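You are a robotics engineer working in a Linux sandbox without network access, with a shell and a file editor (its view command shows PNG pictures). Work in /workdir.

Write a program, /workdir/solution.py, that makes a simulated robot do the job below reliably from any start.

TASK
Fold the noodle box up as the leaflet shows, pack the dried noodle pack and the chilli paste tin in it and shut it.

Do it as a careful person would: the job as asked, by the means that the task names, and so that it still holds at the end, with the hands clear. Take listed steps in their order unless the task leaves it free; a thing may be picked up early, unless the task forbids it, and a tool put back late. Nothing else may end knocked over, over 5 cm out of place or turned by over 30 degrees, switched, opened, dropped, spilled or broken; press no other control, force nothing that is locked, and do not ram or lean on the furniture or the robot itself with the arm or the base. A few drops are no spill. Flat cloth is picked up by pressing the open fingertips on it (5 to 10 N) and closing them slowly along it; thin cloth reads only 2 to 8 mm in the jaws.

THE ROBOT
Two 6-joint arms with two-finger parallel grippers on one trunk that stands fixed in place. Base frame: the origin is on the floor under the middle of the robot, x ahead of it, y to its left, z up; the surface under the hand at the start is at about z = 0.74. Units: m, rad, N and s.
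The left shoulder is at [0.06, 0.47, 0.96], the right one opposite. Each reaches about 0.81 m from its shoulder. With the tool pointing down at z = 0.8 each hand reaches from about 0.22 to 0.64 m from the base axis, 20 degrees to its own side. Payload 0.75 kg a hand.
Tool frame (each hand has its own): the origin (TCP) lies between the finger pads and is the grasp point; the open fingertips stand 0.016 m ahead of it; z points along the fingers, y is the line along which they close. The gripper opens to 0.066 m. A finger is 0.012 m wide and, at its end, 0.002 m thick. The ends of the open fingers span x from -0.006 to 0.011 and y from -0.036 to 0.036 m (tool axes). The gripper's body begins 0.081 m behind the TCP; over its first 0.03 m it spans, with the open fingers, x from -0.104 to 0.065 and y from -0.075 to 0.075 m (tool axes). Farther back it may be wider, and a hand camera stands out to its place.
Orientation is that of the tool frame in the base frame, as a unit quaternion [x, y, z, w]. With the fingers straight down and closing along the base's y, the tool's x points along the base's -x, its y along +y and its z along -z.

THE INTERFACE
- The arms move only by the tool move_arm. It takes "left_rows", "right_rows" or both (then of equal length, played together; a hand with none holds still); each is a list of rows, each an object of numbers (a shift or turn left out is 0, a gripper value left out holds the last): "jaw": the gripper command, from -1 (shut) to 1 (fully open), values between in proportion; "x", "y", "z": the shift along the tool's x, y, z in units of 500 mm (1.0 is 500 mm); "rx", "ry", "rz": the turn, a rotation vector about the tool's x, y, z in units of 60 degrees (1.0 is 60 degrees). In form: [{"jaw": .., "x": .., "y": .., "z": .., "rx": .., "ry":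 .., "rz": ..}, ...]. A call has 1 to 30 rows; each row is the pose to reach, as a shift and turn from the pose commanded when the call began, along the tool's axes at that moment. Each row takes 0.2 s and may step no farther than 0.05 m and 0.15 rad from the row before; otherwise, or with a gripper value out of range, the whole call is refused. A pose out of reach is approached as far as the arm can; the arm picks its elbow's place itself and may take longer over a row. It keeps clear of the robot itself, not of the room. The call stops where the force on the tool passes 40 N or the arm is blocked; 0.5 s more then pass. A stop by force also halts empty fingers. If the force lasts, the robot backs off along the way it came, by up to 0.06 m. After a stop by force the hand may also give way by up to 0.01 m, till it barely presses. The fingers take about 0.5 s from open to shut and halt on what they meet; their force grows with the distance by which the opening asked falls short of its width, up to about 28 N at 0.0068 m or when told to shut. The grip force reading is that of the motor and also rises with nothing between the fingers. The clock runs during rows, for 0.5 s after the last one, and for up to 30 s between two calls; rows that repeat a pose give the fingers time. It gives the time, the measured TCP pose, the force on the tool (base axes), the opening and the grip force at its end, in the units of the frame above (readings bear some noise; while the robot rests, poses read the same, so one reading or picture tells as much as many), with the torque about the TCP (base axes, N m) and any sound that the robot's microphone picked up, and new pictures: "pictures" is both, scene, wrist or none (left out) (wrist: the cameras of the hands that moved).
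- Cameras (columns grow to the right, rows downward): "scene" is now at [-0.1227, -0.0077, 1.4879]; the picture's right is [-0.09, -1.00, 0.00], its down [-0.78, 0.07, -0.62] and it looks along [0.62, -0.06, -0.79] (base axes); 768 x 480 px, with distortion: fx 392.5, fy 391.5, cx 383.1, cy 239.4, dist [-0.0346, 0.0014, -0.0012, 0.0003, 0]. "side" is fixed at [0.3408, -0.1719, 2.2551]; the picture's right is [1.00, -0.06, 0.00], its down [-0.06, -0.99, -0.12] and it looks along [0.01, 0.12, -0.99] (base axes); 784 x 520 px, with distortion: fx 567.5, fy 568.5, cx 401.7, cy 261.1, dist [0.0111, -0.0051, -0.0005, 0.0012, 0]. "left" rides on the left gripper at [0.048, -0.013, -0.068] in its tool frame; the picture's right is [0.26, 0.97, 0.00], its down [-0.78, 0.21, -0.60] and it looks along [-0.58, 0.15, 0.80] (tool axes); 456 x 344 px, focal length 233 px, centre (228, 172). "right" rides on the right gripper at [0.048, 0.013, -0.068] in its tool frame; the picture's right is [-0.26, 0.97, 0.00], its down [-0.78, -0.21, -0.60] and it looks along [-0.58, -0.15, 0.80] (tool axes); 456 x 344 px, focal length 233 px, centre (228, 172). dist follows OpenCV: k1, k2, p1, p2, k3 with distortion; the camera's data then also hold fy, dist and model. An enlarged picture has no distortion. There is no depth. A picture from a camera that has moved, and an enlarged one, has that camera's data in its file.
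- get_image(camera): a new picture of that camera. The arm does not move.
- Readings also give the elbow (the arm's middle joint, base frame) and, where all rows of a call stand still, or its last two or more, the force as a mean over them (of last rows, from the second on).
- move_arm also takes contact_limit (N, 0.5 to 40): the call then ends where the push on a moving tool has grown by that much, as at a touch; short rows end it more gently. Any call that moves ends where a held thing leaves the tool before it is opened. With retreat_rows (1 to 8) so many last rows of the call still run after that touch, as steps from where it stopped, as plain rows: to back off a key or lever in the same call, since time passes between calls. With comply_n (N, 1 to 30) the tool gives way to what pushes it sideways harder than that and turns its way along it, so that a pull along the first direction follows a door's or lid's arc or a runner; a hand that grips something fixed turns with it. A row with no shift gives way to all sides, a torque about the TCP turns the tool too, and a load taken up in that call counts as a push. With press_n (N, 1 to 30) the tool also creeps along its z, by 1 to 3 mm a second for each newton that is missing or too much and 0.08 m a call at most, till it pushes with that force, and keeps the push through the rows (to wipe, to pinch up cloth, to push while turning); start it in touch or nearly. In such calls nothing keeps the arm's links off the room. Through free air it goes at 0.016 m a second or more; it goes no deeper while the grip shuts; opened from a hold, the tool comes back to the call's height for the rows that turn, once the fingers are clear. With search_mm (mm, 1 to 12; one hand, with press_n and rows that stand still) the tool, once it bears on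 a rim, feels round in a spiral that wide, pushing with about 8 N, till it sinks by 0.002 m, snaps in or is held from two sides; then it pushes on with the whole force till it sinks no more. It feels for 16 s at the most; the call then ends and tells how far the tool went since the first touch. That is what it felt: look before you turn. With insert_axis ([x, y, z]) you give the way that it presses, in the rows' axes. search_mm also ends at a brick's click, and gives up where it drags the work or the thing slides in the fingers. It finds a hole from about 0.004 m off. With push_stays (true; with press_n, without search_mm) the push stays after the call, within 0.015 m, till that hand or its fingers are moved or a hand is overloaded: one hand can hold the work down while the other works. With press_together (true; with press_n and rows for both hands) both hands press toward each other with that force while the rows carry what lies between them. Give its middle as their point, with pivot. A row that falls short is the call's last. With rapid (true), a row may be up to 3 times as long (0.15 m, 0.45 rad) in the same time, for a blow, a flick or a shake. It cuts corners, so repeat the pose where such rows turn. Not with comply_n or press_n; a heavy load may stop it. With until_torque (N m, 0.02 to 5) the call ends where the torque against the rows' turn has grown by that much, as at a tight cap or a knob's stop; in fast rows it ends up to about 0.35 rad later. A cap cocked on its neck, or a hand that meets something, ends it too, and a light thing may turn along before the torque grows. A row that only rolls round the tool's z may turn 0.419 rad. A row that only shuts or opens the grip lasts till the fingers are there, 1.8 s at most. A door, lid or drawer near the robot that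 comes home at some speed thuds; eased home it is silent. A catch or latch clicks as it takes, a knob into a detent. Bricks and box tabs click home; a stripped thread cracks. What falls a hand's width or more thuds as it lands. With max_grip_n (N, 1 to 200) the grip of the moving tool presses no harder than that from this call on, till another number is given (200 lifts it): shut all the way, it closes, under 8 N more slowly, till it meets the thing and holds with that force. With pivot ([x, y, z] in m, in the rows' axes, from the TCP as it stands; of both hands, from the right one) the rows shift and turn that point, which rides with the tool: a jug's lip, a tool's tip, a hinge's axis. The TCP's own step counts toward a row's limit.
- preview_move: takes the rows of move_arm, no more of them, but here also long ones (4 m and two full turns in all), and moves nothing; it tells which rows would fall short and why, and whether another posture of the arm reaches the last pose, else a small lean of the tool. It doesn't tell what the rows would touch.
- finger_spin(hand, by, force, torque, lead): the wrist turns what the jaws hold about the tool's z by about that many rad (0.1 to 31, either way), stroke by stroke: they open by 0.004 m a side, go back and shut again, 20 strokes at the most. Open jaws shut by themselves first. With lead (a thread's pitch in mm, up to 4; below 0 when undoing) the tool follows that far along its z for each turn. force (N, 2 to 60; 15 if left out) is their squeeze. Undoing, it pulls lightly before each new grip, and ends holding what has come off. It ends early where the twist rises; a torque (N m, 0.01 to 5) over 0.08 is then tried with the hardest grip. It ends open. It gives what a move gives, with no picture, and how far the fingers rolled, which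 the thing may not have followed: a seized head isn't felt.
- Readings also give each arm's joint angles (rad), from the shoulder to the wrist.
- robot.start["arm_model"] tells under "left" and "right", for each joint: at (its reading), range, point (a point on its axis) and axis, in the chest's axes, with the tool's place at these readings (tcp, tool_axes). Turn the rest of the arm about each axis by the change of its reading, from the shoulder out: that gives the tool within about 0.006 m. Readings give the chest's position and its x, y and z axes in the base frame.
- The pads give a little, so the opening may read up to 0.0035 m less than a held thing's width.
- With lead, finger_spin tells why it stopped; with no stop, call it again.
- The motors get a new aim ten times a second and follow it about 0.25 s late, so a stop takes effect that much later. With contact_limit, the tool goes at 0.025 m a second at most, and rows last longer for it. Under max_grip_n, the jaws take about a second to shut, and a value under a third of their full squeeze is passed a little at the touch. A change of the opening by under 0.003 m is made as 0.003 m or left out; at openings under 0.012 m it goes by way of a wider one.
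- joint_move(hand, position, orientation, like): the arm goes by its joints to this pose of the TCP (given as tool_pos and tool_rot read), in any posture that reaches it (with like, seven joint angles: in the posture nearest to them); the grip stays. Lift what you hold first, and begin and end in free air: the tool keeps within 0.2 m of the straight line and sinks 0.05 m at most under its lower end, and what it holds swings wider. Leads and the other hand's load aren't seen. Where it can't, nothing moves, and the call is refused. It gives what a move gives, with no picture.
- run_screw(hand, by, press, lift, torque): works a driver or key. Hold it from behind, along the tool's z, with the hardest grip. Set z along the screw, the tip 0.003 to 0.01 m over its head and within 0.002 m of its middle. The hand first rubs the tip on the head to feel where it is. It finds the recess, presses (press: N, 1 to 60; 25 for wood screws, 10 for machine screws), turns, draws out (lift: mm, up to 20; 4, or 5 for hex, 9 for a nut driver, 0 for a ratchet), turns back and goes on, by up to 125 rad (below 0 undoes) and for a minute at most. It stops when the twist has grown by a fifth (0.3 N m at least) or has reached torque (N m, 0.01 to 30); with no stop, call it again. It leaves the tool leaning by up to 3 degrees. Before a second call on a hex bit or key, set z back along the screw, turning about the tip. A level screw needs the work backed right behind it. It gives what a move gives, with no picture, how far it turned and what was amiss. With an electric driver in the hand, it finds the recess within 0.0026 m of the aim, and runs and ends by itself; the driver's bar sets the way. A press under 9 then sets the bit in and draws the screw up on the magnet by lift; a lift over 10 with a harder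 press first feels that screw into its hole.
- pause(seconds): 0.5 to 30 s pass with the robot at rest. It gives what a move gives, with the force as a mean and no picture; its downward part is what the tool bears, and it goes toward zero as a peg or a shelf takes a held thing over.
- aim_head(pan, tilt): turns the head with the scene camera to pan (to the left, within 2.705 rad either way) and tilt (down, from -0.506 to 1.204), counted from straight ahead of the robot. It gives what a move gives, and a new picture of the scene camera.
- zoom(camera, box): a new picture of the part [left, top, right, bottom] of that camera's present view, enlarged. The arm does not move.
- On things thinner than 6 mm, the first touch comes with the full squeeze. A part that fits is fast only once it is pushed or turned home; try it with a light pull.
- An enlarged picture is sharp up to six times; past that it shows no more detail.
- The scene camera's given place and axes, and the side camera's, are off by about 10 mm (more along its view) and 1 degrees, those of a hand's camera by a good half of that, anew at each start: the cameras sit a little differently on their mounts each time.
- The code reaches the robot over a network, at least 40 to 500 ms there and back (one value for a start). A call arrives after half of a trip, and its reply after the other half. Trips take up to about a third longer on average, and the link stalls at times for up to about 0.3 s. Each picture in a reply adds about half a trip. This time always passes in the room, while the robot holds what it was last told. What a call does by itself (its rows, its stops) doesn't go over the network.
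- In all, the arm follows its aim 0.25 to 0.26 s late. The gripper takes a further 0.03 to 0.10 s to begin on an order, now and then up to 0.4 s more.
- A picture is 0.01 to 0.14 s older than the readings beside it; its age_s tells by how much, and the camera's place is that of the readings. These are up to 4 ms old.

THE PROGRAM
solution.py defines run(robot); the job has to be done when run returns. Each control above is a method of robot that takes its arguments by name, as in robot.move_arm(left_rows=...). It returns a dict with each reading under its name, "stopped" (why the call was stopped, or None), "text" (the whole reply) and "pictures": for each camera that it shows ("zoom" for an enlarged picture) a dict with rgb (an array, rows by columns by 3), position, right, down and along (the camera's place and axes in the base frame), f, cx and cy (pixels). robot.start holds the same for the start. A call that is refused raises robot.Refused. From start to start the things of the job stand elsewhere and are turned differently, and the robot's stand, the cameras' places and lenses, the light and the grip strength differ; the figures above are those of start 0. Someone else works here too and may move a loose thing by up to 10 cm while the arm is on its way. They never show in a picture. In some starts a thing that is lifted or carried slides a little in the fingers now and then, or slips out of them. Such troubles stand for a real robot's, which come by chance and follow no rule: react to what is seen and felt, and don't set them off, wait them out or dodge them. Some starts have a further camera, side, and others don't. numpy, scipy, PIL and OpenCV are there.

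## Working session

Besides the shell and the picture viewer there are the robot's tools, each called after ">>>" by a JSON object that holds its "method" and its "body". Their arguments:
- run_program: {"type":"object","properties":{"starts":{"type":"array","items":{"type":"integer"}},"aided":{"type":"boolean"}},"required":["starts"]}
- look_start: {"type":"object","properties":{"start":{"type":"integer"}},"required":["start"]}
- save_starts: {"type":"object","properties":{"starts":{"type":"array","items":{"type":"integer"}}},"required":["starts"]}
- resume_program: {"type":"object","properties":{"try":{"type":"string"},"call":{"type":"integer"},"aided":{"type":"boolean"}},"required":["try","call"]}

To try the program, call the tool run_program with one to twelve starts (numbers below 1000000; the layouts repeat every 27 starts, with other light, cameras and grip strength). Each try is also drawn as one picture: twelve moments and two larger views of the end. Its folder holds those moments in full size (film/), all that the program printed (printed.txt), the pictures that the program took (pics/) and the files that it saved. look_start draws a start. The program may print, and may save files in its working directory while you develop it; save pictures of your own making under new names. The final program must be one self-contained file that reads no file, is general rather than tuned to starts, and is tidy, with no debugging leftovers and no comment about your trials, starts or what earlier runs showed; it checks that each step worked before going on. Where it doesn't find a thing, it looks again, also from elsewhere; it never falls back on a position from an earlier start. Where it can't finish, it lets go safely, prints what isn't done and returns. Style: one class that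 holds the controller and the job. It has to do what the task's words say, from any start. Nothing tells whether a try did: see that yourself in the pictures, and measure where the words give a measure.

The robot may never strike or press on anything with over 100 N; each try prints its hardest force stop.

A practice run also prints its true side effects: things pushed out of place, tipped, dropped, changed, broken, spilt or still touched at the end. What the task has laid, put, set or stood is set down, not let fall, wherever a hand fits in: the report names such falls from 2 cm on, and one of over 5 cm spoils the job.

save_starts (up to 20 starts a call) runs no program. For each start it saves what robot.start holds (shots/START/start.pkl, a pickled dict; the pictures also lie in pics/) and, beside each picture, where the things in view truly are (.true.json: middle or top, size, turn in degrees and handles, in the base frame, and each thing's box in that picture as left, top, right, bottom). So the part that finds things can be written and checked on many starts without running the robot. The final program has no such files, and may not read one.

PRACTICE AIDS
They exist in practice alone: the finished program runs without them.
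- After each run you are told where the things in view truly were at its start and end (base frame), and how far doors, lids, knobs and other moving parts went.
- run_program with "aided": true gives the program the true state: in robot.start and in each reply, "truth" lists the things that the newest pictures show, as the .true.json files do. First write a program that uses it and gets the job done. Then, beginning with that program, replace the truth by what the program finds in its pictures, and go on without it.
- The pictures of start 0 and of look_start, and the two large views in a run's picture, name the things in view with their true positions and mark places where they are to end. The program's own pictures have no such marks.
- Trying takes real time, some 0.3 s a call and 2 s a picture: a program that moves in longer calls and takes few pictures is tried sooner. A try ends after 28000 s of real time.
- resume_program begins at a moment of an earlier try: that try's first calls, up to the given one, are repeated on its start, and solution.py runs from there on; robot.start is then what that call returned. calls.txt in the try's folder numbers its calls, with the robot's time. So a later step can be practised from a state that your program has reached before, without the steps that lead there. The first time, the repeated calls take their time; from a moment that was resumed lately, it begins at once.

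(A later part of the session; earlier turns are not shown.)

```bash
cd /workdir && cat src/e_job.py
```

```text
    # ------------------------------------------------------------ placing and holding the box
    def work_place(self, aside):
        """A place of the box, square to the robot and aside mm toward the front hand."""
        ahead = np.clip(self.found_at - 0.045, 0.415, 0.425) - 0.005 * (aside < SIDES_ASIDE)
        return np.array([ahead, aside * MM * self.mirror, np.pi * (self.mirror > 0)])

    def bring_to(self, aside):
        """Slides the box to where both arms reach what is to be done next."""
        goal = self.work_place(aside)
        for _ in range(3):
            if self.lies_at(goal):
                return
            (self.slide_tray if self.folds['inner'] > 75 else self.drag_blank)(goal)
            self.rest(*HANDS)
            self.observe()
        if not self.lies_at(goal):
            raise RuntimeError('the box does not slide into place')

    def track_to(self, goal, point):
        """The box's places on a way to the goal, in steps of 8 mm for this point of it."""
        change = np.array([*(goal - self.box)[:2], wrap(goal[2] - self.box[2])])
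        count = int((np.linalg.norm(change[:2]) + abs(change[2]) * np.linalg.norm(point) * MM) / 0.008) + 2
        return [self.box + change * s for s in np.linspace(0, 1, count + 1)]

    def drag_blank(self, goal):
        """Presses a fingertip of each hand on the flat panels and slides the blank to the goal."""
        spots, axes = {}, {}
        for hand, y in ((self.front_hand, -115 if self.folds['front'] < 15 else -10), (self.back_hand, 165)):
            span = 60 if abs(y) > 50 else 20
            spots[hand] = min(((x, y) for x in range(-span, span + 1, 20)), key=lambda p: abs(self.at(*p)[0] - 0.38))
            out = max(((self.at(*spots[hand], 0, box) - shoulder(hand))[:2] for box in (self.box, goal)),
                      key=np.linalg.norm)
            heading = np.arctan2(out[1], out[0]) / DEG
            axes[hand] = attitude(heading, np.arcsin(np.clip((np.linalg.norm(out) - 0.51) / 0.216, 0, 0.75)) / DEG, heading)
        self.move({h: [dict(at=self.at(*spots[h], 90), axes=axes[h], gap=0)] for h in HANDS})
        self.check_unmoved()
        self.move({h: [dict(at=self.at(*spots[h], 10)), dict(at=self.at(*spots[h], 2), push=[0, 0, -5], rows=3)]
                   for h in HANDS})
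        self.check_unmoved()
        held = {h: self.local(self.pose(h)[0]) for h in HANDS}
        ways, extra = {}, {h: np.zeros(3) for h in HANDS}
        for hand in HANDS:
            track = np.array([self.at(*held[hand], box) for box in self.track_to(goal, (60, 165))])
            ways[hand] = [dict(at=b, push=2.2 * unit(b - a + 1e-9) + [0, 0, -8.5]) for a, b in zip(track, track[1:])]
        self.move(ways)
        for _ in range(4):
            miss = {h: (self.at(*held[h], goal) - self.pose(h)[0]) * [1, 1, 0] for h in HANDS}
            if max(np.linalg.norm(m) for m in miss.values()) < 0.005:
                break
            for hand in HANDS:
                extra[hand] += 0.8 * miss[hand]
            self.move({h: [dict(at=self.at(*held[h], goal) + extra[h], rows=3)] for h in HANDS})
        self.box = goal
        self.let_up(*HANDS)

    def wall_grip(self, tilt=0.0, force=0.0, gap=0.0, z=8, **more):
        """A waypoint for the front hand on the rolled wall, the tray tipped by tilt about its front edge."""
        lift = rot_x(tilt * DEG) @ [0, 5, z]
        return self.finger(lift + [0, -62, 0], self.tool(180, -10, 1 + tilt), gap, push=(0, 0, -force), **more)

    def take_wall(self):
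        self.move({self.front_hand: [self.wall_grip(gap=40, z=110)]})
        self.check_unmoved()
        self.move({self.front_hand: [self.wall_grip(gap=40, z=30, rows=5), self.wall_grip(gap=26, z=22, rows=2)]})

    def leave_wall(self):
        self.move({self.front_hand: [self.wall_grip(gap=26, z=22, rows=4), self.wall_grip(gap=40, z=120)]})

    def slide_tray(self, goal):
        """Pinches the rolled wall and slides the tray to the goal."""
        hand = self.front_hand
        self.take_wall()
        way = [self.wall_grip(z=22, rows=4)]
        for self.box in self.track_to(goal, (60, 60)):
            way.append(self.wall_grip(z=22))
        self.move({hand: way + [dict(rows=3)]})
        self.leave_wall()

    def hold_down(self, hand, x, y, gap=OPEN, force=13, lean=42):
        """Pins the blank to the table with both fingertips of a hand."""
        axes = self.tool(270, 0, -lean) if hand == self.back_hand else self.tool(90, 0, lean)
        self.move({hand: [self.finger((x, y, 100), axes, gap)]})
        self.check_unmoved()
        self.move({hand: [self.finger((x, y, 10), axes, gap), self.finger((x, y, 2), axes, gap, push=(0, 0, -4), rows=3)]})
        self.move({hand: [self.finger(self.finger_place(hand), axes, gap, push=(0, 0, -force), rows=3, ease=0)]})
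        self.check_unmoved()

    # ------------------------------------------------------------ sides and ears
    def prise(self, edge, out, axes, length, top):
        """Raises a flat flap's edge by the friction of a front-hand finger; returns its next waypoints' maker.

        The soft waist joint alone brings the finger to the edge and pushes, which keeps it level.
        The finger is turned so that its lowest corner leads, which meets the edge square.
        A first nip leaves the edge a little off the table, so that the pad gets below it at the second."""
        hand, edge, out = self.front_hand, np.array([*edge, 0.0]), np.array([*out, 0.0])
        arm = (self.at(*edge) - shoulder(hand)) * [1, 1, 0]
        across = unit(np.cross(UP, arm)) @ self.frame()
        inward, outside = -np.sign(across @ out), 6 / abs(across @ out)
        before = edge - inward * outside * across
        axes = max((axes @ rot_z(turn * DEG) for turn in (-18, 18)), key=lambda a: abs(a[2, 1]))

        def finger(point, **more):
            return self.finger(point, axes, toward=out[:2], **more)

        def swung(height, lead=1.0, **more):
            turn = rot_z(inward * (outside + lead * LIFT_LEAD) * MM / np.linalg.norm(arm))
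            arc = self.frame() @ (height * UP + (np.sqrt(length ** 2 - height ** 2) - length) * out) * MM
            return dict(at=shoulder(hand) + turn @ (start[0] - shoulder(hand)) + arc, axes=turn @ start[1], **more)

        self.move({hand: [finger(before + 100 * UP)]})
        for onward in ([(3, -0.4, 8)], [(h, 1.0, 2) for h in np.linspace(11, top, 8)]):
            self.move({hand: [finger(before + 10 * UP), finger(before + 4 * UP, rows=2),
                              finger(before, push=(0, 0, -3), rows=4)]})
            self.slacken(hand)
            start = self.aim[hand]
            self.move({hand: [dict(rows=3, ease=0), swung(0, rows=10, ease=0), dict(rows=2, ease=0)]})
            self.move({hand: [swung(1, rows=10, ease=0.05), swung(8, rows=8)]})
            self.move({hand: [swung(height, lead, rows=rows) for height, lead, rows in onward]})
        held_back = -inward * (self.pose(hand)[0] - self.aim[hand][0]) @ self.frame() @ across / MM
        return held_back > 0.25 * LIFT_LEAD, [swung(0.7 * top, 0.3, rows=4), finger(edge + 0.5 * top * UP + 12 * out, rows=4),
                                              finger(edge + 100 * UP + 12 * out)]

    def side_attitude(self, side):
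        for lean in range(12, 46):
            axes = self.tool(90, -9 * side, lean)
            if inverse(self.front_hand, self.at(135 * side, -25), axes)[1] < 0.568:
                break
        return axes

    def side_finger(self, side, angle, reach=45.0, **more):
        """A waypoint for the front hand's outer finger, at an angle and a reach from the crease of a side."""
        point = (side * (91 + reach * np.cos(angle * DEG)), -30, 1 + reach * np.sin(angle * DEG) + max(angle - 90, 0) / 30)
        return self.finger(point, self.side_attitude(side), toward=(side, 0), **more)

    def lift_near_side(self):
        """Prises up the edge of the side that faces the robot, so far that it stays off the table."""
        self.hold_down(self.back_hand, -18, -22, 20, 14)
        clear = self.finger((100, -170, 130), self.side_attitude(1))
        for _ in range(5):
            self.move({self.front_hand: [clear]})
            self.move({self.front_hand: self.prise((153, -30), (1, 0), self.side_attitude(1), 62, 32)[1] + [clear]})
            self.rest(self.front_hand)
            self.observe({'side+': 13})
            if self.folds['side+'] > 7:
                break
        self.let_up(self.back_hand)

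    def lift_far_side(self):
        """Pins the far side and swings the blank up by the near one, so that the far crease takes a set."""
        hand = self.back_hand

        def pinch(angle, gap=0.0, z=20, **more):
            point = (182 * np.cos(angle * DEG) - 91, 10, 182 * np.sin(angle * DEG) + z)
            return self.finger(point, self.tool(270, 0, -30), gap, **more)

        self.hold_down(self.front_hand, -126, -20, 10, 11)
        self.move({hand: [pinch(0, 40, 110), pinch(0, 40, rows=5), dict(rows=2), pinch(0, rows=4)]})
        self.move({hand: [pinch(a, rows=2) for a in np.linspace(4, 38, 8)]})
        self.call('pause', seconds=4)
        self.let_up(self.front_hand)
        self.move({hand: [pinch(a, rows=2) for a in np.linspace(32, 0, 7)] + [pinch(0, 30, rows=4), pinch(0, 30, 110)]})
        self.rest(*HANDS)
        self.observe({'side-': 20, 'side+': 87})

    def fold_side(self, side, furthest):
        """Gets a finger under a lifted side, carries it round its crease to an angle, waits and follows it back."""
        hand, angle, aim = self.front_hand, self.folds[panel('side', side)], furthest - 8
        first = 5 if angle < 45 else angle - 20
        entry = self.side_finger(side, 4, 76) if angle < 45 else self.side_finger(side, first)
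        up = [self.side_finger(side, a, np.interp(a, (5, 60), (50, 45)), rows=2) for a in np.arange(first, 61, 11)]
        over = [self.side_finger(side, a, rows=2) for a in np.linspace(72, aim, 6)]
        self.move({hand: [dict(entry, at=entry['at'] + 0.09 * UP), entry, dict(rows=2)]})
        self.move({hand: up + over + [dict(rows=2)]})
        for _ in range(4):
            x, _, z = self.finger_place(hand, toward=(side, 0))
            short = furthest - np.arctan2(z - 1, side * x - 91) / DEG
            if short < 2.5:
                break
            aim += min(0.8 * short, 12)
            self.move({hand: [self.side_finger(side, aim, rows=3), dict(rows=2)]})
        self.call('pause', seconds=10)
        self.move({hand: over[::-1] + [self.side_finger(side, 70, 100)]})

    def raise_side(self, side):
        """Lifts a side off the table and folds it well past square, so that it springs back to stand upright."""
        name = panel('side', side)
        for _ in range(3):
            self.bring_to(SIDES_ASIDE)
            if self.folds[name] > 7:
                break
            self.lift_near_side() if side > 0 else self.lift_far_side()
        if self.folds[name] <= 7:
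            raise RuntimeError('a side stays flat on the table')
        self.hold_down(self.back_hand, 0, 92)
        for side in (side, 1):
            name, furthest = panel('side', side), 145
            for _ in range(3):
                if self.folds[name] > 83:
                    break
                self.fold_side(side, furthest)
                self.rest(self.front_hand)
                self.observe({name: 87})
                furthest = min(furthest + np.clip(1.5 * (88 - self.folds[name]), 0, 12) * (self.folds[name] > 60), 165)
            if self.folds[name] < 78:
                raise RuntimeError('a side does not stand up')
        self.let_up(self.back_hand)
        self.rest(self.back_hand)

    def fold_ear(self, hand, side, end, furthest):
        """Pinches an ear from above and turns it round its crease, past square, so that it stays folded in."""
        radius, first = 29 if end < 0 else 22, self.folds[panel('front ear' if end < 0 else 'back ear', side)]

        def pinch(angle, gap=0, z=44, aside=0.0, **more):
            tip = self.at(side * (91 + aside - radius * np.sin(angle * DEG)),
                          end * (58.8 + radius * np.cos(angle * DEG)), z)
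            axes = self.within_reach(hand, tip, self.tool(180 + end * side * (angle - 90)))
            return dict(at=tip, axes=axes, gap=gap, **more)

        aside, wide = 44 / np.tan(self.folds[panel('side', side)] * DEG), 44 if first < 30 else 26
        self.move({hand: [pinch(first, wide, 105, aside + 2), pinch(first, wide, aside=aside + 2, rows=4),
                          pinch(first, aside=aside, rows=4)]})
        self.move({hand: [pinch(first, rows=2)] + [pinch(a) for a in np.linspace(first, furthest, 14)[1:]]})
        self.call('pause', seconds=6)
        self.move({hand: [pinch(a) for a in np.linspace(furthest, 85, 7)[1:]] +
                   [pinch(85, 24, rows=4), pinch(85, 24, 105, rows=4)]})

    def fold_ears(self, end):
        """Folds in the two ears at the front (end -1) or at the back (+1) while the other hand holds the blank."""
        hand, holder = (self.front_hand, self.back_hand)[::-end]
        self.bring_to(SIDES_ASIDE if end < 0 else 0)
        self.hold_down(holder, 0, -92 * end)
        for side in (1, -1):
            name = panel('front ear' if end < 0 else 'back ear', side)
            for furthest in (149, 156, 160):
                if self.folds[name] > 76:
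                    break
                self.fold_ear(hand, side, end, furthest)
                self.rest(hand)
                self.observe({name: 86})
            if self.folds[name] < 68:
                raise RuntimeError('an ear does not stay folded in')
        self.let_up(holder)
        self.rest(holder)

    # ------------------------------------------------------------ the front wall
    def raise_front(self, x=-5):
        """Prises the inner wall, breaks the wall top's crease so that it will roll over, and pulls the front wall up."""
        hand = self.front_hand

        def chain(wall, top, inner, along):
            angles = np.cumsum([wall, top, inner]) * DEG
            return np.array([x, -61.2 - np.cos(angles) @ [62, 8, along], 1 + np.sin(angles) @ [62, 8, along]])

        def bend(wall, top, inner, below, lean, force, gap=OPEN):
            return self.finger(chain(wall, top, inner, 60.5 - below), self.tool(180, -10, lean), gap, (0, -1),
                               push=(0, force, -force / 5), rows=4)

        def pinch(wall, slope, lean, force=0.0, gap=0, **more):
            return self.finger(chain(wall, slope - wall, 0, 28) + 2 * UP, self.tool(180, -10, lean), gap,
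                               push=(0, 0, -force), **more)

        bends = [(7, 9, 9, 1, 2, 2.5), (8, 12, 12, 2, -4, 2.6), (7, 17, 16, 3, -8, 2.8), (6, 30, 16, 4, -10, 2.2),
                 (5, 45, 16, 7, -10, 1.6, 55), (3, 60, 15, 11, -10, 1.5, 40), (2, 75, 14, 15, -10, 1.5, 24)]
        edge = chain(self.folds['front'], self.folds['top'], self.folds['inner'], 60.5)
< truncated lines 266-449 >
... on it: it either hides the noodles or has sprung open."""
        if self.spot_near(self.look_at(self.at(0, 0), 0.13), PACK, self.box) is not None:
            self.observe({'back': 55, 'lid': 50} if self.folds['back'] > 80 else None)
            return False
        self.folds.update(UPRIGHT_BACK)
        self.observe({'lid': 89})
        return self.folds['lid'] > 84

    def shut(self):
        """Tucks the tongue in, presses the lid home and sees that it stays so."""
        if self.folds['back'] > 80 and self.is_shut():
            return
        if self.folds['back'] > 80 or self.tuck_tongue():
            self.folds.update(tongue=84)
            self.press_lid()
        self.leave_lid()
        self.rest(*HANDS)
        self.call('pause', seconds=8)
        if not self.is_shut():
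            raise RuntimeError('the lid does not stay shut')

    # ------------------------------------------------------------ the goods
    def views_of_table(self):
        """Ever more laborious looks at the table: ahead, to either side, and down on the box from each hand."""
        yield self.look_round()
        yield from [self.turn_head(pan, tilt) for pan, tilt in ((0.6, 0.85), (-0.6, 0.85), self.gaze)]
        for hand in HANDS:
            tip = np.array([self.box[0] - 0.03, self.box[1] + 0.05 * SIDE[hand], TABLE_Z + 0.22])
            self.move({hand: [dict(at=tip, axes=self.within_reach(hand, tip, attitude(0, 0, 90 * SIDE[hand]))), dict(rows=2)]})
            view = self.hand_view(hand)
            self.rest(hand)
            yield view

    def find_item(self, item):
        """Looks for an item on the table and in the box; returns its (x, y, turn)."""
        z = TABLE_Z + (item.size[2] - item.patch[2] / 2) * MM
        for view in self.views_of_table():
            place = spot_item(view, item, z, (0.15, 0.66, -0.7, 0.7))
            if place is not None:
                return place
        raise RuntimeError(f'the {item.name} is nowhere to be seen')

    def spot_near(self, view, item, place, lifted=0.0):
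        """Where a view shows the item near this place, or None."""
        area = (place[0] - 0.13, place[0] + 0.13, place[1] - 0.13, place[1] + 0.13)
        return spot_item(view, item, TABLE_Z + lifted + (item.size[2] - 1) * MM, area)

    def spot_below(self, hand, item, place, within):
        """Where the hand's camera shows the item. After a miss the next grip is chosen so that it looks from elsewhere."""
        seen = self.spot_near(self.hand_view(hand), item, place)
        if seen is None or np.linalg.norm((seen - place)[:2]) > within:
            self.poor_attitudes.append(self.aim[hand][1])
            raise RuntimeError(f'the {item.name} is not where it was seen')
        return seen

    def hand_for(self, place):
        return self.front_hand if self.in_box(place) else 'left' if place[1] > self.box[1] else 'right'

    def in_box(self, place):
        x, y, _ = self.local(on_table(place))
        return self.folds['inner'] > 75 and abs(x) < 88 and -57 < y < 75

    def lies_on_lid(self, place):
        x, y, _ = self.local(on_table(place))
        return self.folds['inner'] > 75 and abs(x) < 88 and 75 <= y < 200

    def leans_on_box(self, item, place):
        reach = np.array([91, 61]) + item.size[1] / 2 + 5
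        return not self.in_box(place) and any((abs(self.local(p)[:2]) < reach).all() for p in spine(item, place))

    def choose_grip(self, item, place, goals, rim=0.0):
        """The least awkward grip that serves at the item's place and at one of the goals (x, y, turn) behind a rim.

        Returns the hand's attitudes there and the goal, or None."""
        def best(places, grip, lowest, obstacles):
            options = []
            for x, y, turn in places:
                tip, axes = on_table((x, y), GRIP_HEIGHT), rot_z(turn) @ grip
                cost = max(self.strain(hand, tip + lift * UP, axes) for lift in (0, 0.1))
                cost += sum(np.linalg.norm(to_vector(axes.T @ poor)) < 11 * DEG for poor in self.poor_attitudes)
                clear = (HAND_BODY @ axes[2]).min() / MM + GRIP_HEIGHT > lowest and not in_open_hand((obstacles - tip) @ axes)
                options.append((cost if clear else np.inf, axes, (x, y, turn)))
            return min(options, key=lambda option: option[0])

        hand, edges, grips = self.hand_for(place), edge_points(self.panel_poses()), []
        for lean in range(0, 41, 4):
            for spin in (0, 180):
                take = best([place + [0, 0, turn * DEG] for turn in item.turns], attitude(0, lean, spin), 10,
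                            edges[:0] if self.lies_on_lid(place) else edges[edges[:, 2] > TABLE_Z + 0.03])
                put = best(goals, attitude(0, lean, spin), rim + 6, edges[:0])
                grips.append((take[0] + put[0] + 0.03 * lean, take[1], put[1], put[2]))
        cost, *grip = min(grips, key=lambda option: option[0])
        return grip if np.isfinite(cost) else None

    def pick_up(self, hand, item, place, goals, rim):
        """Homes in on the item with the hand's camera and grips it; returns the attitude and place to set it down."""
        for looks in range(5):
            grip = self.choose_grip(item, place, goals, rim)
            if not grip or self.hand_for(place) != hand:
                raise RuntimeError(f'the {item.name} is out of reach')
            tip, axes = on_table(place, GRIP_HEIGHT), grip[0]
            high = tip + 0.19 * UP
            self.move({hand: [dict(at=high, axes=self.within_reach(hand, high, axes))] * (looks == 0) +
                       [dict(at=tip - 0.075 * axes[:, 2], axes=axes, gap=OPEN), dict(rows=3)]})
            aimed, place = place, self.spot_below(hand, item, place, np.inf)
            turn = wrap(2 * (place[2] - aimed[2])) / 2
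            if np.linalg.norm((place - aimed)[:2]) < 0.008 and abs(turn) < 8 * DEG:
                break
        tip, axes, extra = on_table(place, GRIP_HEIGHT), rot_z(turn) @ axes, np.zeros(3)
        for height in (0.03, 0.024):
            self.move({hand: [dict(at=tip + extra - height * axes[:, 2], axes=axes, rows=3), dict(rows=2)]})
            extra += 0.7 * (tip - height * axes[:, 2] - self.pose(hand)[0])
        self.spot_below(hand, item, place, 0.012)
        self.move({hand: [dict(at=tip + extra, rows=4), dict(rows=2)]})
        self.move({hand: [dict(gap=0, rows=6)]}, max_grip_n=15)
        if min(abs(self.opening(hand) - side) for side in item.size[1:]) > 5:
            raise RuntimeError(f'the fingers missed the {item.name}')
        return grip[1:]

    def carry(self, item, place, goals, rim=0.0):
        """Carries an item to one of the goals, low over the table or over the rim of the box, and sets it down."""
        hand = self.hand_for(place)
        axes, goal = self.pick_up(hand, item, place, goals, rim)
        width, down = self.opening(hand), on_table(goal, GRIP_HEIGHT + 2 * (rim > 0))
        entry = down + self.frame() @ [0, *item.entry] * MM if rim else down + 0.018 * UP
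        over, height, across = np.array([*entry[:2], down[2] + (rim + 30) * MM]), rim + 38, []
        if hand == self.back_hand and (rim or self.lies_on_lid(place)):
            height = (self.card_corners()[:, 2].max() - TABLE_Z) / MM + 40
            across = [dict(at=self.at(0, 170, height), axes=axes), dict(at=self.at(0, 50, 150))] if rim else []
        try:
            self.move({hand: [dict(self.rise(hand, 25), rows=3), self.rise(hand, height)] + across +
                       [dict(at=over, axes=axes), dict(rows=2)]}, carrying=True)
            if self.opening(hand) < width - 10:
                raise RuntimeError(f'the {item.name} has slipped')
            tip = self.pose(hand)[0]
            held = self.spot_near(self.hand_view(hand), item, tip, tip[2] - TABLE_Z - GRIP_HEIGHT * MM)
            slid = np.zeros(3) if held is None else np.clip(held - tip, -0.02, 0.02)
            extra = (0.7 * (over - tip) - slid) * [1, 1, 0]
            self.move({hand: [dict(at=over + extra), dict(at=entry + extra, rows=6),
                              dict(at=[*(down + extra)[:2], entry[2]], rows=4),
                              dict(at=down + extra, push=[0, 0, -2], rows=6), dict(rows=2)]}, carrying=True)
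        except RuntimeError:
            if self.opening(hand) > width - 10:
                self.set_down(hand)
            raise
        self.move({hand: [dict(gap=width + 7, rows=3), dict(at=down + extra + 0.025 * UP, push=[0, 0, 0], rows=3),
                          dict(at=over)] + across[::-1]}, max_grip_n=200)
        self.rest(hand)

    def set_down(self, hand):
        """Lowers what a hand still holds until it meets whatever is below it."""
        with suppress(RuntimeError):
            self.move({hand: [dict(at=on_table(self.pose(hand)[0], GRIP_HEIGHT))]}, carrying=True, contact_limit=12)

    def draw_out(self, item, place):
        """Presses the fingertips on an item that the hand has no room to grip, and slides it off the stand or the box."""
        hand, top = self.hand_for(place), on_table(place, item.size[2])
        heading = 0 if place[0] < 0.28 else 90 * SIDE[hand]
        out = rot_z(heading * DEG)[:, 0]
        axes = min((attitude(heading, -30, spin) for spin in (heading, heading + 180)),
                   key=lambda axes: self.strain(hand, top, axes))
        self.move({hand: [dict(at=top - 0.15 * axes[:, 2], axes=axes, gap=12), dict(at=top - 0.012 * axes[:, 2]),
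                          dict(at=top, push=-5 * UP, rows=4), dict(at=top + 0.11 * out, push=2 * out - 5 * UP, rows=14)]})
        self.let_up(hand)
        self.rest(hand)

    def in_the_way(self, item, place):
        """Whether an item at this place would meet the sliding blank, or the hand that works on the lid's end."""
        hull = cv2.convexHull(np.array(OUTLINE, np.float32))
        boxes = self.track_to(self.work_place(SIDES_ASIDE), (0, 100))[::3]
        boxes += [self.work_place(aside) for aside in range(-70, SIDES_ASIDE + 30, 20)]
        return any(cv2.pointPolygonTest(hull, tuple(((point - self.at(0, 0, 0, box)) @ self.frame(box) / MM)[:2]), True)
                   > -0.7 * item.size[1] - 12 for box in boxes for point in spine(item, place))

    def put_aside(self, item, place):
        """Moves an item to free table beside the box."""
        spots = [(x, y * SIDE[self.hand_for(place)], 0) for y in (0.44, 0.48, 0.52) for x in (0.42, 0.46)]
        x, y, _ = next((spot for spot in spots if not self.in_the_way(item, spot)), spots[-1])
        goals = [(x, y, turn * DEG) for turn in item.turns]
        if self.choose_grip(item, place, goals):
            self.carry(item, place, goals)
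        else:
            self.draw_out(item, place)

    def clear_work_place(self):
        """Moves the goods aside where they lie on the blank or in the way of the work."""
        self.observe()
        for item in (PACK, TIN):
            place = self.find_item(item)
            if self.in_the_way(item, place):
                self.put_aside(item, place)
                if self.in_the_way(item, self.find_item(item)):
                    raise RuntimeError(f'the {item.name} is still in the way')
        self.observe()

    def places_in_box(self, item):
        """The noodles go along the back and the tin in front of them, unless they have slipped to the front."""
        x, y = item.place
        if item is TIN and self.local(on_table(self.find_item(PACK)))[1] < 0:
            y = PACK.place[1]
        return [(*self.at(x, y)[:2], self.box[2] + heading * DEG) for heading in item.headings]

    def free_box(self, item):
        """Takes an item away that has slipped onto the lid, which tips the tray up, or against a wall."""
        place = self.find_item(item)
        if self.lies_on_lid(place):
            self.put_aside(item, place)
        elif self.leans_on_box(item, place):
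            self.draw_out(item, place)
        else:
            return
        self.observe({'back': 43, 'lid': 0})

    def pack(self, item):
        """Lays an item in the box. One that has slipped into it is set right if the fingers fit round it."""
        self.free_box(item)
        self.bring_to(PACKING_ASIDE)
        goals, place = self.places_in_box(item), self.find_item(item)
        for _ in range(3):
            if not self.in_box(place) and not self.choose_grip(item, place, goals, RIM):
                self.put_aside(item, place)
                place = self.find_item(item)
        self.check_unmoved()
        try:
            self.carry(item, place, goals, RIM)
        except RuntimeError:
            if not self.in_box(place):
                raise
            self.withdraw()
        self.observe()
        if not self.in_box(self.find_item(item)):
            raise RuntimeError(f'the {item.name} does not lie in the box')

    # ------------------------------------------------------------ the job
    def stages(self):
        """The steps in order: what each is called, what it does and which creases it moves."""
        return [('finding the blank', self.calibrate, ()),
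                ('clearing the work place', self.clear_work_place, ()),
                ('standing the near side up', lambda: self.raise_side(1), ('side+',)),
                ('standing the far side up', lambda: self.raise_side(-1), ('side+', 'side-')),
                ('folding in the front ears', lambda: self.fold_ears(-1), ('front ear+', 'front ear-')),
                ('folding in the back ears', lambda: self.fold_ears(1), ('back ear+', 'back ear-')),
                ('rolling the front wall over', self.fold_front, ('front', 'top', 'inner')),
                ('raising the back wall and the lid', self.raise_lid, ('back', 'lid', 'tongue')),
                ('packing the noodles', lambda: self.pack(PACK), ('back', 'lid')),
                ('packing the tin', lambda: self.pack(TIN), ('back', 'lid')),
                ('shutting the lid', self.shut, ())]

    def recover(self, creases):
        """Takes the hands away after a step has gone wrong, and looks how things stand."""
        for _ in range(3):
            try:
                self.withdraw()
                if self.found_at:
                    self.observe({name: self.folds[name] for name in creases})
                return
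            except (RuntimeError, ValueError) as trouble:
                print('While drawing back:', trouble)

    def run(self):
        stages = self.stages()
        for index, (name, stage, creases) in enumerate(stages):
            for _ in range(4):
                try:
                    stage()
                    break
                except (RuntimeError, ValueError) as trouble:
                    print(f'While {name}: {trouble}')
                    self.recover(creases)
            else:
                print('Not done:', ', '.join(name for name, *_ in stages[index:]))
                return
        print('The box is folded, packed and shut.')


def run(robot):
    NoodleBoxJob(robot).run()
```

```bash
cd /workdir && sed -n 264,452p src/e_job.py
```

```text
                 (5, 45, 16, 7, -10, 1.6, 55), (3, 60, 15, 11, -10, 1.5, 40), (2, 75, 14, 15, -10, 1.5, 24)]
        edge = chain(self.folds['front'], self.folds['top'], self.folds['inner'], 60.5)
        if edge[2] > 10:                      # it stands off the table already, so the finger slips under it
            self.move({hand: [self.finger(edge + [0, y, z], self.tool(180, -10, 2), OPEN, (0, -1), rows=3)
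                              for y, z in ((-15, 80), (-15, -8), (2, -8))]})
            bends = [way for way in bends if chain(*way[:3], 60.5)[1] > edge[1] + 2] or bends[-1:]
        else:
            lifted, way_out = self.prise((x - 5, -191.7), (0, -1), self.tool(180, -10, 9), 100, 20)
            if not lifted:
                self.move({hand: way_out})
                return
        for way in bends:
            self.move({hand: [bend(*way)]})
        self.move({hand: [bend(0, 65, 10, 30, -10, 1, 24), pinch(0, 84, -4, 1, rows=4), dict(rows=2)]})
        self.call('pause', seconds=6)
        self.move({hand: [pinch(a, np.interp(a, (0, 50), (86, 112)), np.interp(a, (0, 50), (-4, -18)), rows=2)
                          for a in np.linspace(10, 80, 8)]})
        self.call('pause', seconds=8)
        self.move({hand: [pinch(65, 104, -12, rows=3), pinch(48, 95, -4, rows=3), pinch(48, 95, -4, gap=30, rows=4),
                          self.finger((x, -105, 135), self.tool(180, -10, 0), 30)]})

    def roll_front(self):
        """Sweeps the inner wall over with one finger while the other stands the front wall up; squeezes till it clicks."""
        hand = self.front_hand

        def jaws(outer, inner, **more):
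            span = np.subtract(inner, outer)
            return self.finger((0, *outer), self.tool(180, -10, np.arctan2(span[1], span[0]) / DEG),
                               np.linalg.norm(span), (0, -1), **more)

        def rolled(top, inner, lean, force):
            angles = np.array([top, top + inner]) * DEG
            point = np.array([np.sin(angles) @ [8, 50] - 59.2, 63 + np.cos(angles) @ [8, 50]])
            return jaws((-61, point[1] - (point[0] + 61) * np.tan(lean * DEG)), point, push=(0, 0, -force), rows=4)

        def closed(gap, z, force=0.0):
            return self.finger((0, -62, z), self.tool(180, -10, 0), gap, (0, -1), push=(0, 1.5, -force), rows=4)

        if self.folds['front'] <= 80:         # a wall that stays up keeps the tabs that have clicked
            self.clicks = 0
        self.move({hand: [jaws((-186, 110), (-136, 141)), jaws((-188, 45), (-138, 76)), dict(rows=2)]})
        for y in (-110, -75, -61):
            self.move({hand: [jaws((y, 45), (y + 50, 76), rows=5)]})
        self.move({hand: [rolled(*way) for way in ((78, 14, 24, 1), (92, 18, 18, 1.5), (101, 30, 12, 2), (102, 45, 5, 2),
                                                  (101, 57, 0, 1.5))]})
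        self.call('pause', seconds=6)
        try:
            self.move({hand: [closed(23, 17, 2), closed(18, 17, 2)]})
            for gap in (9.5, 8.5, 10.5, 9):
                for way in ([closed(14, 19), closed(gap, 19)], [closed(gap, 5, 8), dict(rows=3)], [closed(0, 6, 2)]):
                    if self.clicks < 2:
                        self.move({hand: way})
        finally:
            self.folds.update(LOCKED if self.clicks >= 2 else SPRUNG_BACK)
        self.move({hand: [dict(push=[0, 0, 0], rows=3), self.wall_grip(gap=26, z=12, rows=4), dict(rows=2),
                          self.wall_grip(gap=30, z=130)]})

    def fold_front(self):
        """Stands the front wall up and rolls it over the ears until its tabs sit in the floor."""
        self.bring_to(0)
        self.hold_down(self.back_hand, 0, 45, 30, 13, 45)
        for _ in range(6):
            if self.folds['front'] > 80 and self.clicks >= 2:
                break
            if self.folds['front'] < 20:
                self.raise_front()
                expected = RAISED
            else:
                self.roll_front()
                expected = {name: self.folds[name] for name in ROLLED}
            self.rest(self.front_hand)
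            self.observe(expected)
        if self.folds['front'] <= 80:
            raise RuntimeError('the front wall does not lock')
        self.folds.update(LOCKED)
        self.let_up(self.back_hand)
        self.rest(self.back_hand)

    # ------------------------------------------------------------ the lid
    def tongue_grip(self, wall, slope, gap=0.0, back=0.0, **more):
        """A waypoint for the back hand's outer finger behind the tongue."""
        angles = np.array([wall, slope]) * DEG
        point = (0, 61.2 + np.cos(angles) @ [181, 9] + back, 3 + np.sin(angles) @ [181, 9])
        return self.finger(point, self.tool(180, 0, slope - 90), gap, (0, 1), **more)

    def get_under(self, outside, under):
        """Tips the tray by its front wall, so that the back hand can slip a finger under the lid's end."""
        front, hand = self.front_hand, self.back_hand
        self.move({hand: [dict(outside, at=outside['at'] + 0.08 * UP), outside]})
        self.move({front: [self.wall_grip(6.5, rows=8), dict(rows=2)]})
        self.move({hand: [dict(under, rows=6), dict(rows=2)]})
        self.move({front: [self.wall_grip(rows=6), self.wall_grip(force=8, rows=3)]})

    def fold_tongue(self):
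        """Pinches the tongue and turns it well past square."""
        hand = self.back_hand
        self.get_under(self.tongue_grip(0, 45, 56, 40), self.tongue_grip(0, 45, 56))
        self.move({hand: [self.tongue_grip(0, 45, rows=6), dict(rows=2)]})
        self.move({hand: [self.tongue_grip(0, a, rows=2) for a in np.linspace(54, 120, 9)]})
        self.call('pause', seconds=7)
        self.move({hand: [self.tongue_grip(0, a, rows=2) for a in (105, 90, 75)] +
                   [self.tongue_grip(0, 75, 20, 8, rows=3), dict(rows=2), self.tongue_grip(30, 75, 20, 35)]})

    def raise_back(self, x=52):
        """Gets a finger under the lid beside the tongue, stands the back wall up and lets it spring back open."""
        hand = self.back_hand

        def under(angle, radius, **more):
            point = (x, 61.2 + radius * np.cos(angle * DEG), 6 + (radius - 5) * np.sin(angle * DEG))
            return self.finger(point, self.tool(180, 0, np.interp(angle, (10, 70), (-45, -25))), 60, (0, 1), **more)

        self.get_under(under(0, 215), under(0, 168))
        self.move({hand: [under(a, 166, rows=2) for a in np.linspace(5, 95, 9)]})
        self.call('pause', seconds=6)
        self.move({hand: [under(a, 166, rows=2) for a in (80, 65, 50, 42)] + [under(46, 230)]})

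    def raise_lid(self):
        """Bends the tongue and raises the back wall with the lid, while the front hand holds the tray."""
        self.bring_to(0)
        self.take_wall()
        self.move({self.front_hand: [self.wall_grip(gap=26, rows=2), self.wall_grip(rows=4)]})
        for step, expected, least in ((self.fold_tongue, {'tongue': 67}, 50), (self.raise_back, {'back': 43}, 25)):
            name, = expected
            for _ in range(3):
                if self.folds[name] > least:
                    break
                step()
                self.rest(self.back_hand)
                self.observe(expected)
            if self.folds[name] <= least:
                raise RuntimeError(f'the crease of the {name} takes no set')
        self.move({self.front_hand: [self.wall_grip(rows=3), self.wall_grip(gap=26, rows=3)]})
        self.leave_wall()
        self.rest(self.front_hand)

    def on_lid(self, wall, lid, radius, **more):
        """A waypoint for the back hand's fingertips on the outside of the lid."""
        angles = np.array([wall, wall + lid, wall + lid - 90]) * DEG
        point = (0, 61.2 + np.cos(angles) @ [64.2, radius, 2.5], 1 + np.sin(angles) @ [64.2, radius, 2.5])
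        return self.finger(point, self.tool(180, 0, -50), 10, (0, 1), **more)

    def guide(self, y, z, force=0.0, **more):
        """A waypoint at which one finger backs the front wall and the other stands over the slot's outer rim."""
        axes, gap = self.frame() @ rot_z(8.5 * DEG) @ self.frame().T @ self.tool(270, 24, 16), 30
        corner = axes @ [5.5, np.sign(axes[2, 1]) * gap / 2, 0] * MM
        return dict(at=self.at(0, y, z) - corner, axes=axes, gap=gap, push=self.frame() @ [0, force, 0], **more)

    def tuck_tongue(self):
        """One hand brings the lid down while the other steers the tongue into its slot; returns whether it went in."""
        if self.folds['back'] <= 25:
            self.raise_lid()
        self.bring_to(PACKING_ASIDE)
        front, back, wall, lid = self.front_hand, self.back_hand, self.folds['back'], self.folds['lid']
        self.move({front: [self.guide(-100, 130)], back: [self.on_lid(wall - 13, lid, 185)]})
        self.check_unmoved()
        self.move({front: [self.guide(-80, 58), self.guide(-63, 58, rows=4)]})
        self.move({back: [self.on_lid(wall - 13, lid, np.interp(wall + lid, (75, 100), (105, 65)))]})
        self.move({back: [self.on_lid(min(a - lid, 90), max(a - 90, lid), np.interp(a, (45, 75, 100, 160), (100, 88, 60, 82)),
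                                      push=(0, 0, np.interp(a, (110, 160), (0, -2))), rows=3)
                          for a in np.linspace(wall + lid, 160, 11)]})
        self.folds.update(UPRIGHT_BACK)
        self.observe({'lid': 70})
        self.move({front: [self.guide(-80, 58, rows=2), self.guide(-80, 73, rows=2), self.guide(-70, 73, rows=2),
                           self.guide(-58, 68, 0.8, rows=5), dict(rows=2)], back: [dict(rows=4)]})
        self.move({back: [self.on_lid(90, a, 83, push=(0, 0, -3), rows=3) for a in (75, 79, 83, 87)]})
        self.move({front: [self.guide(-90, 68, rows=4), self.guide(-130, 110)]})
        return self.local(self.pose(back)[0])[2] < RIM + 15

    def press_lid(self):
        """Presses the lid home over its tongue, and takes first the back hand and then the front hand away."""
        def press(y, z, force=0.0, **more):
            return self.finger((12, y, z), self.tool(180, 0, 75), 0, push=(0, 0, -force), **more)

        self.move({self.front_hand: [press(-130, 110)]})
        self.observe({'lid': 88})
        self.move({self.front_hand: [press(-38, 95), press(-38, 78, rows=3), press(-38, 70, 8, rows=5), dict(rows=3)]})
        self.leave_lid()
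        self.move({self.front_hand: [press(-38, 74, rows=3), press(-42, 90, rows=3), press(-130, 110)]})

    def leave_lid(self):
        tip, axes = self.pose(self.back_hand)
        if self.local(tip)[2] < 150:
            self.move({self.back_hand: [dict(at=tip - 0.04 * axes[:, 2], push=[0, 0, 0], rows=4), self.on_lid(45, 0, 230)]})

    def is_shut(self):
        """Looks at the lid with no hand on it: it either hides the noodles or has sprung open."""
        if self.spot_near(self.look_at(self.at(0, 0), 0.13), PACK, self.box) is not None:
            self.observe({'back': 55, 'lid': 50} if self.folds['back'] > 80 else None)
            return False
```

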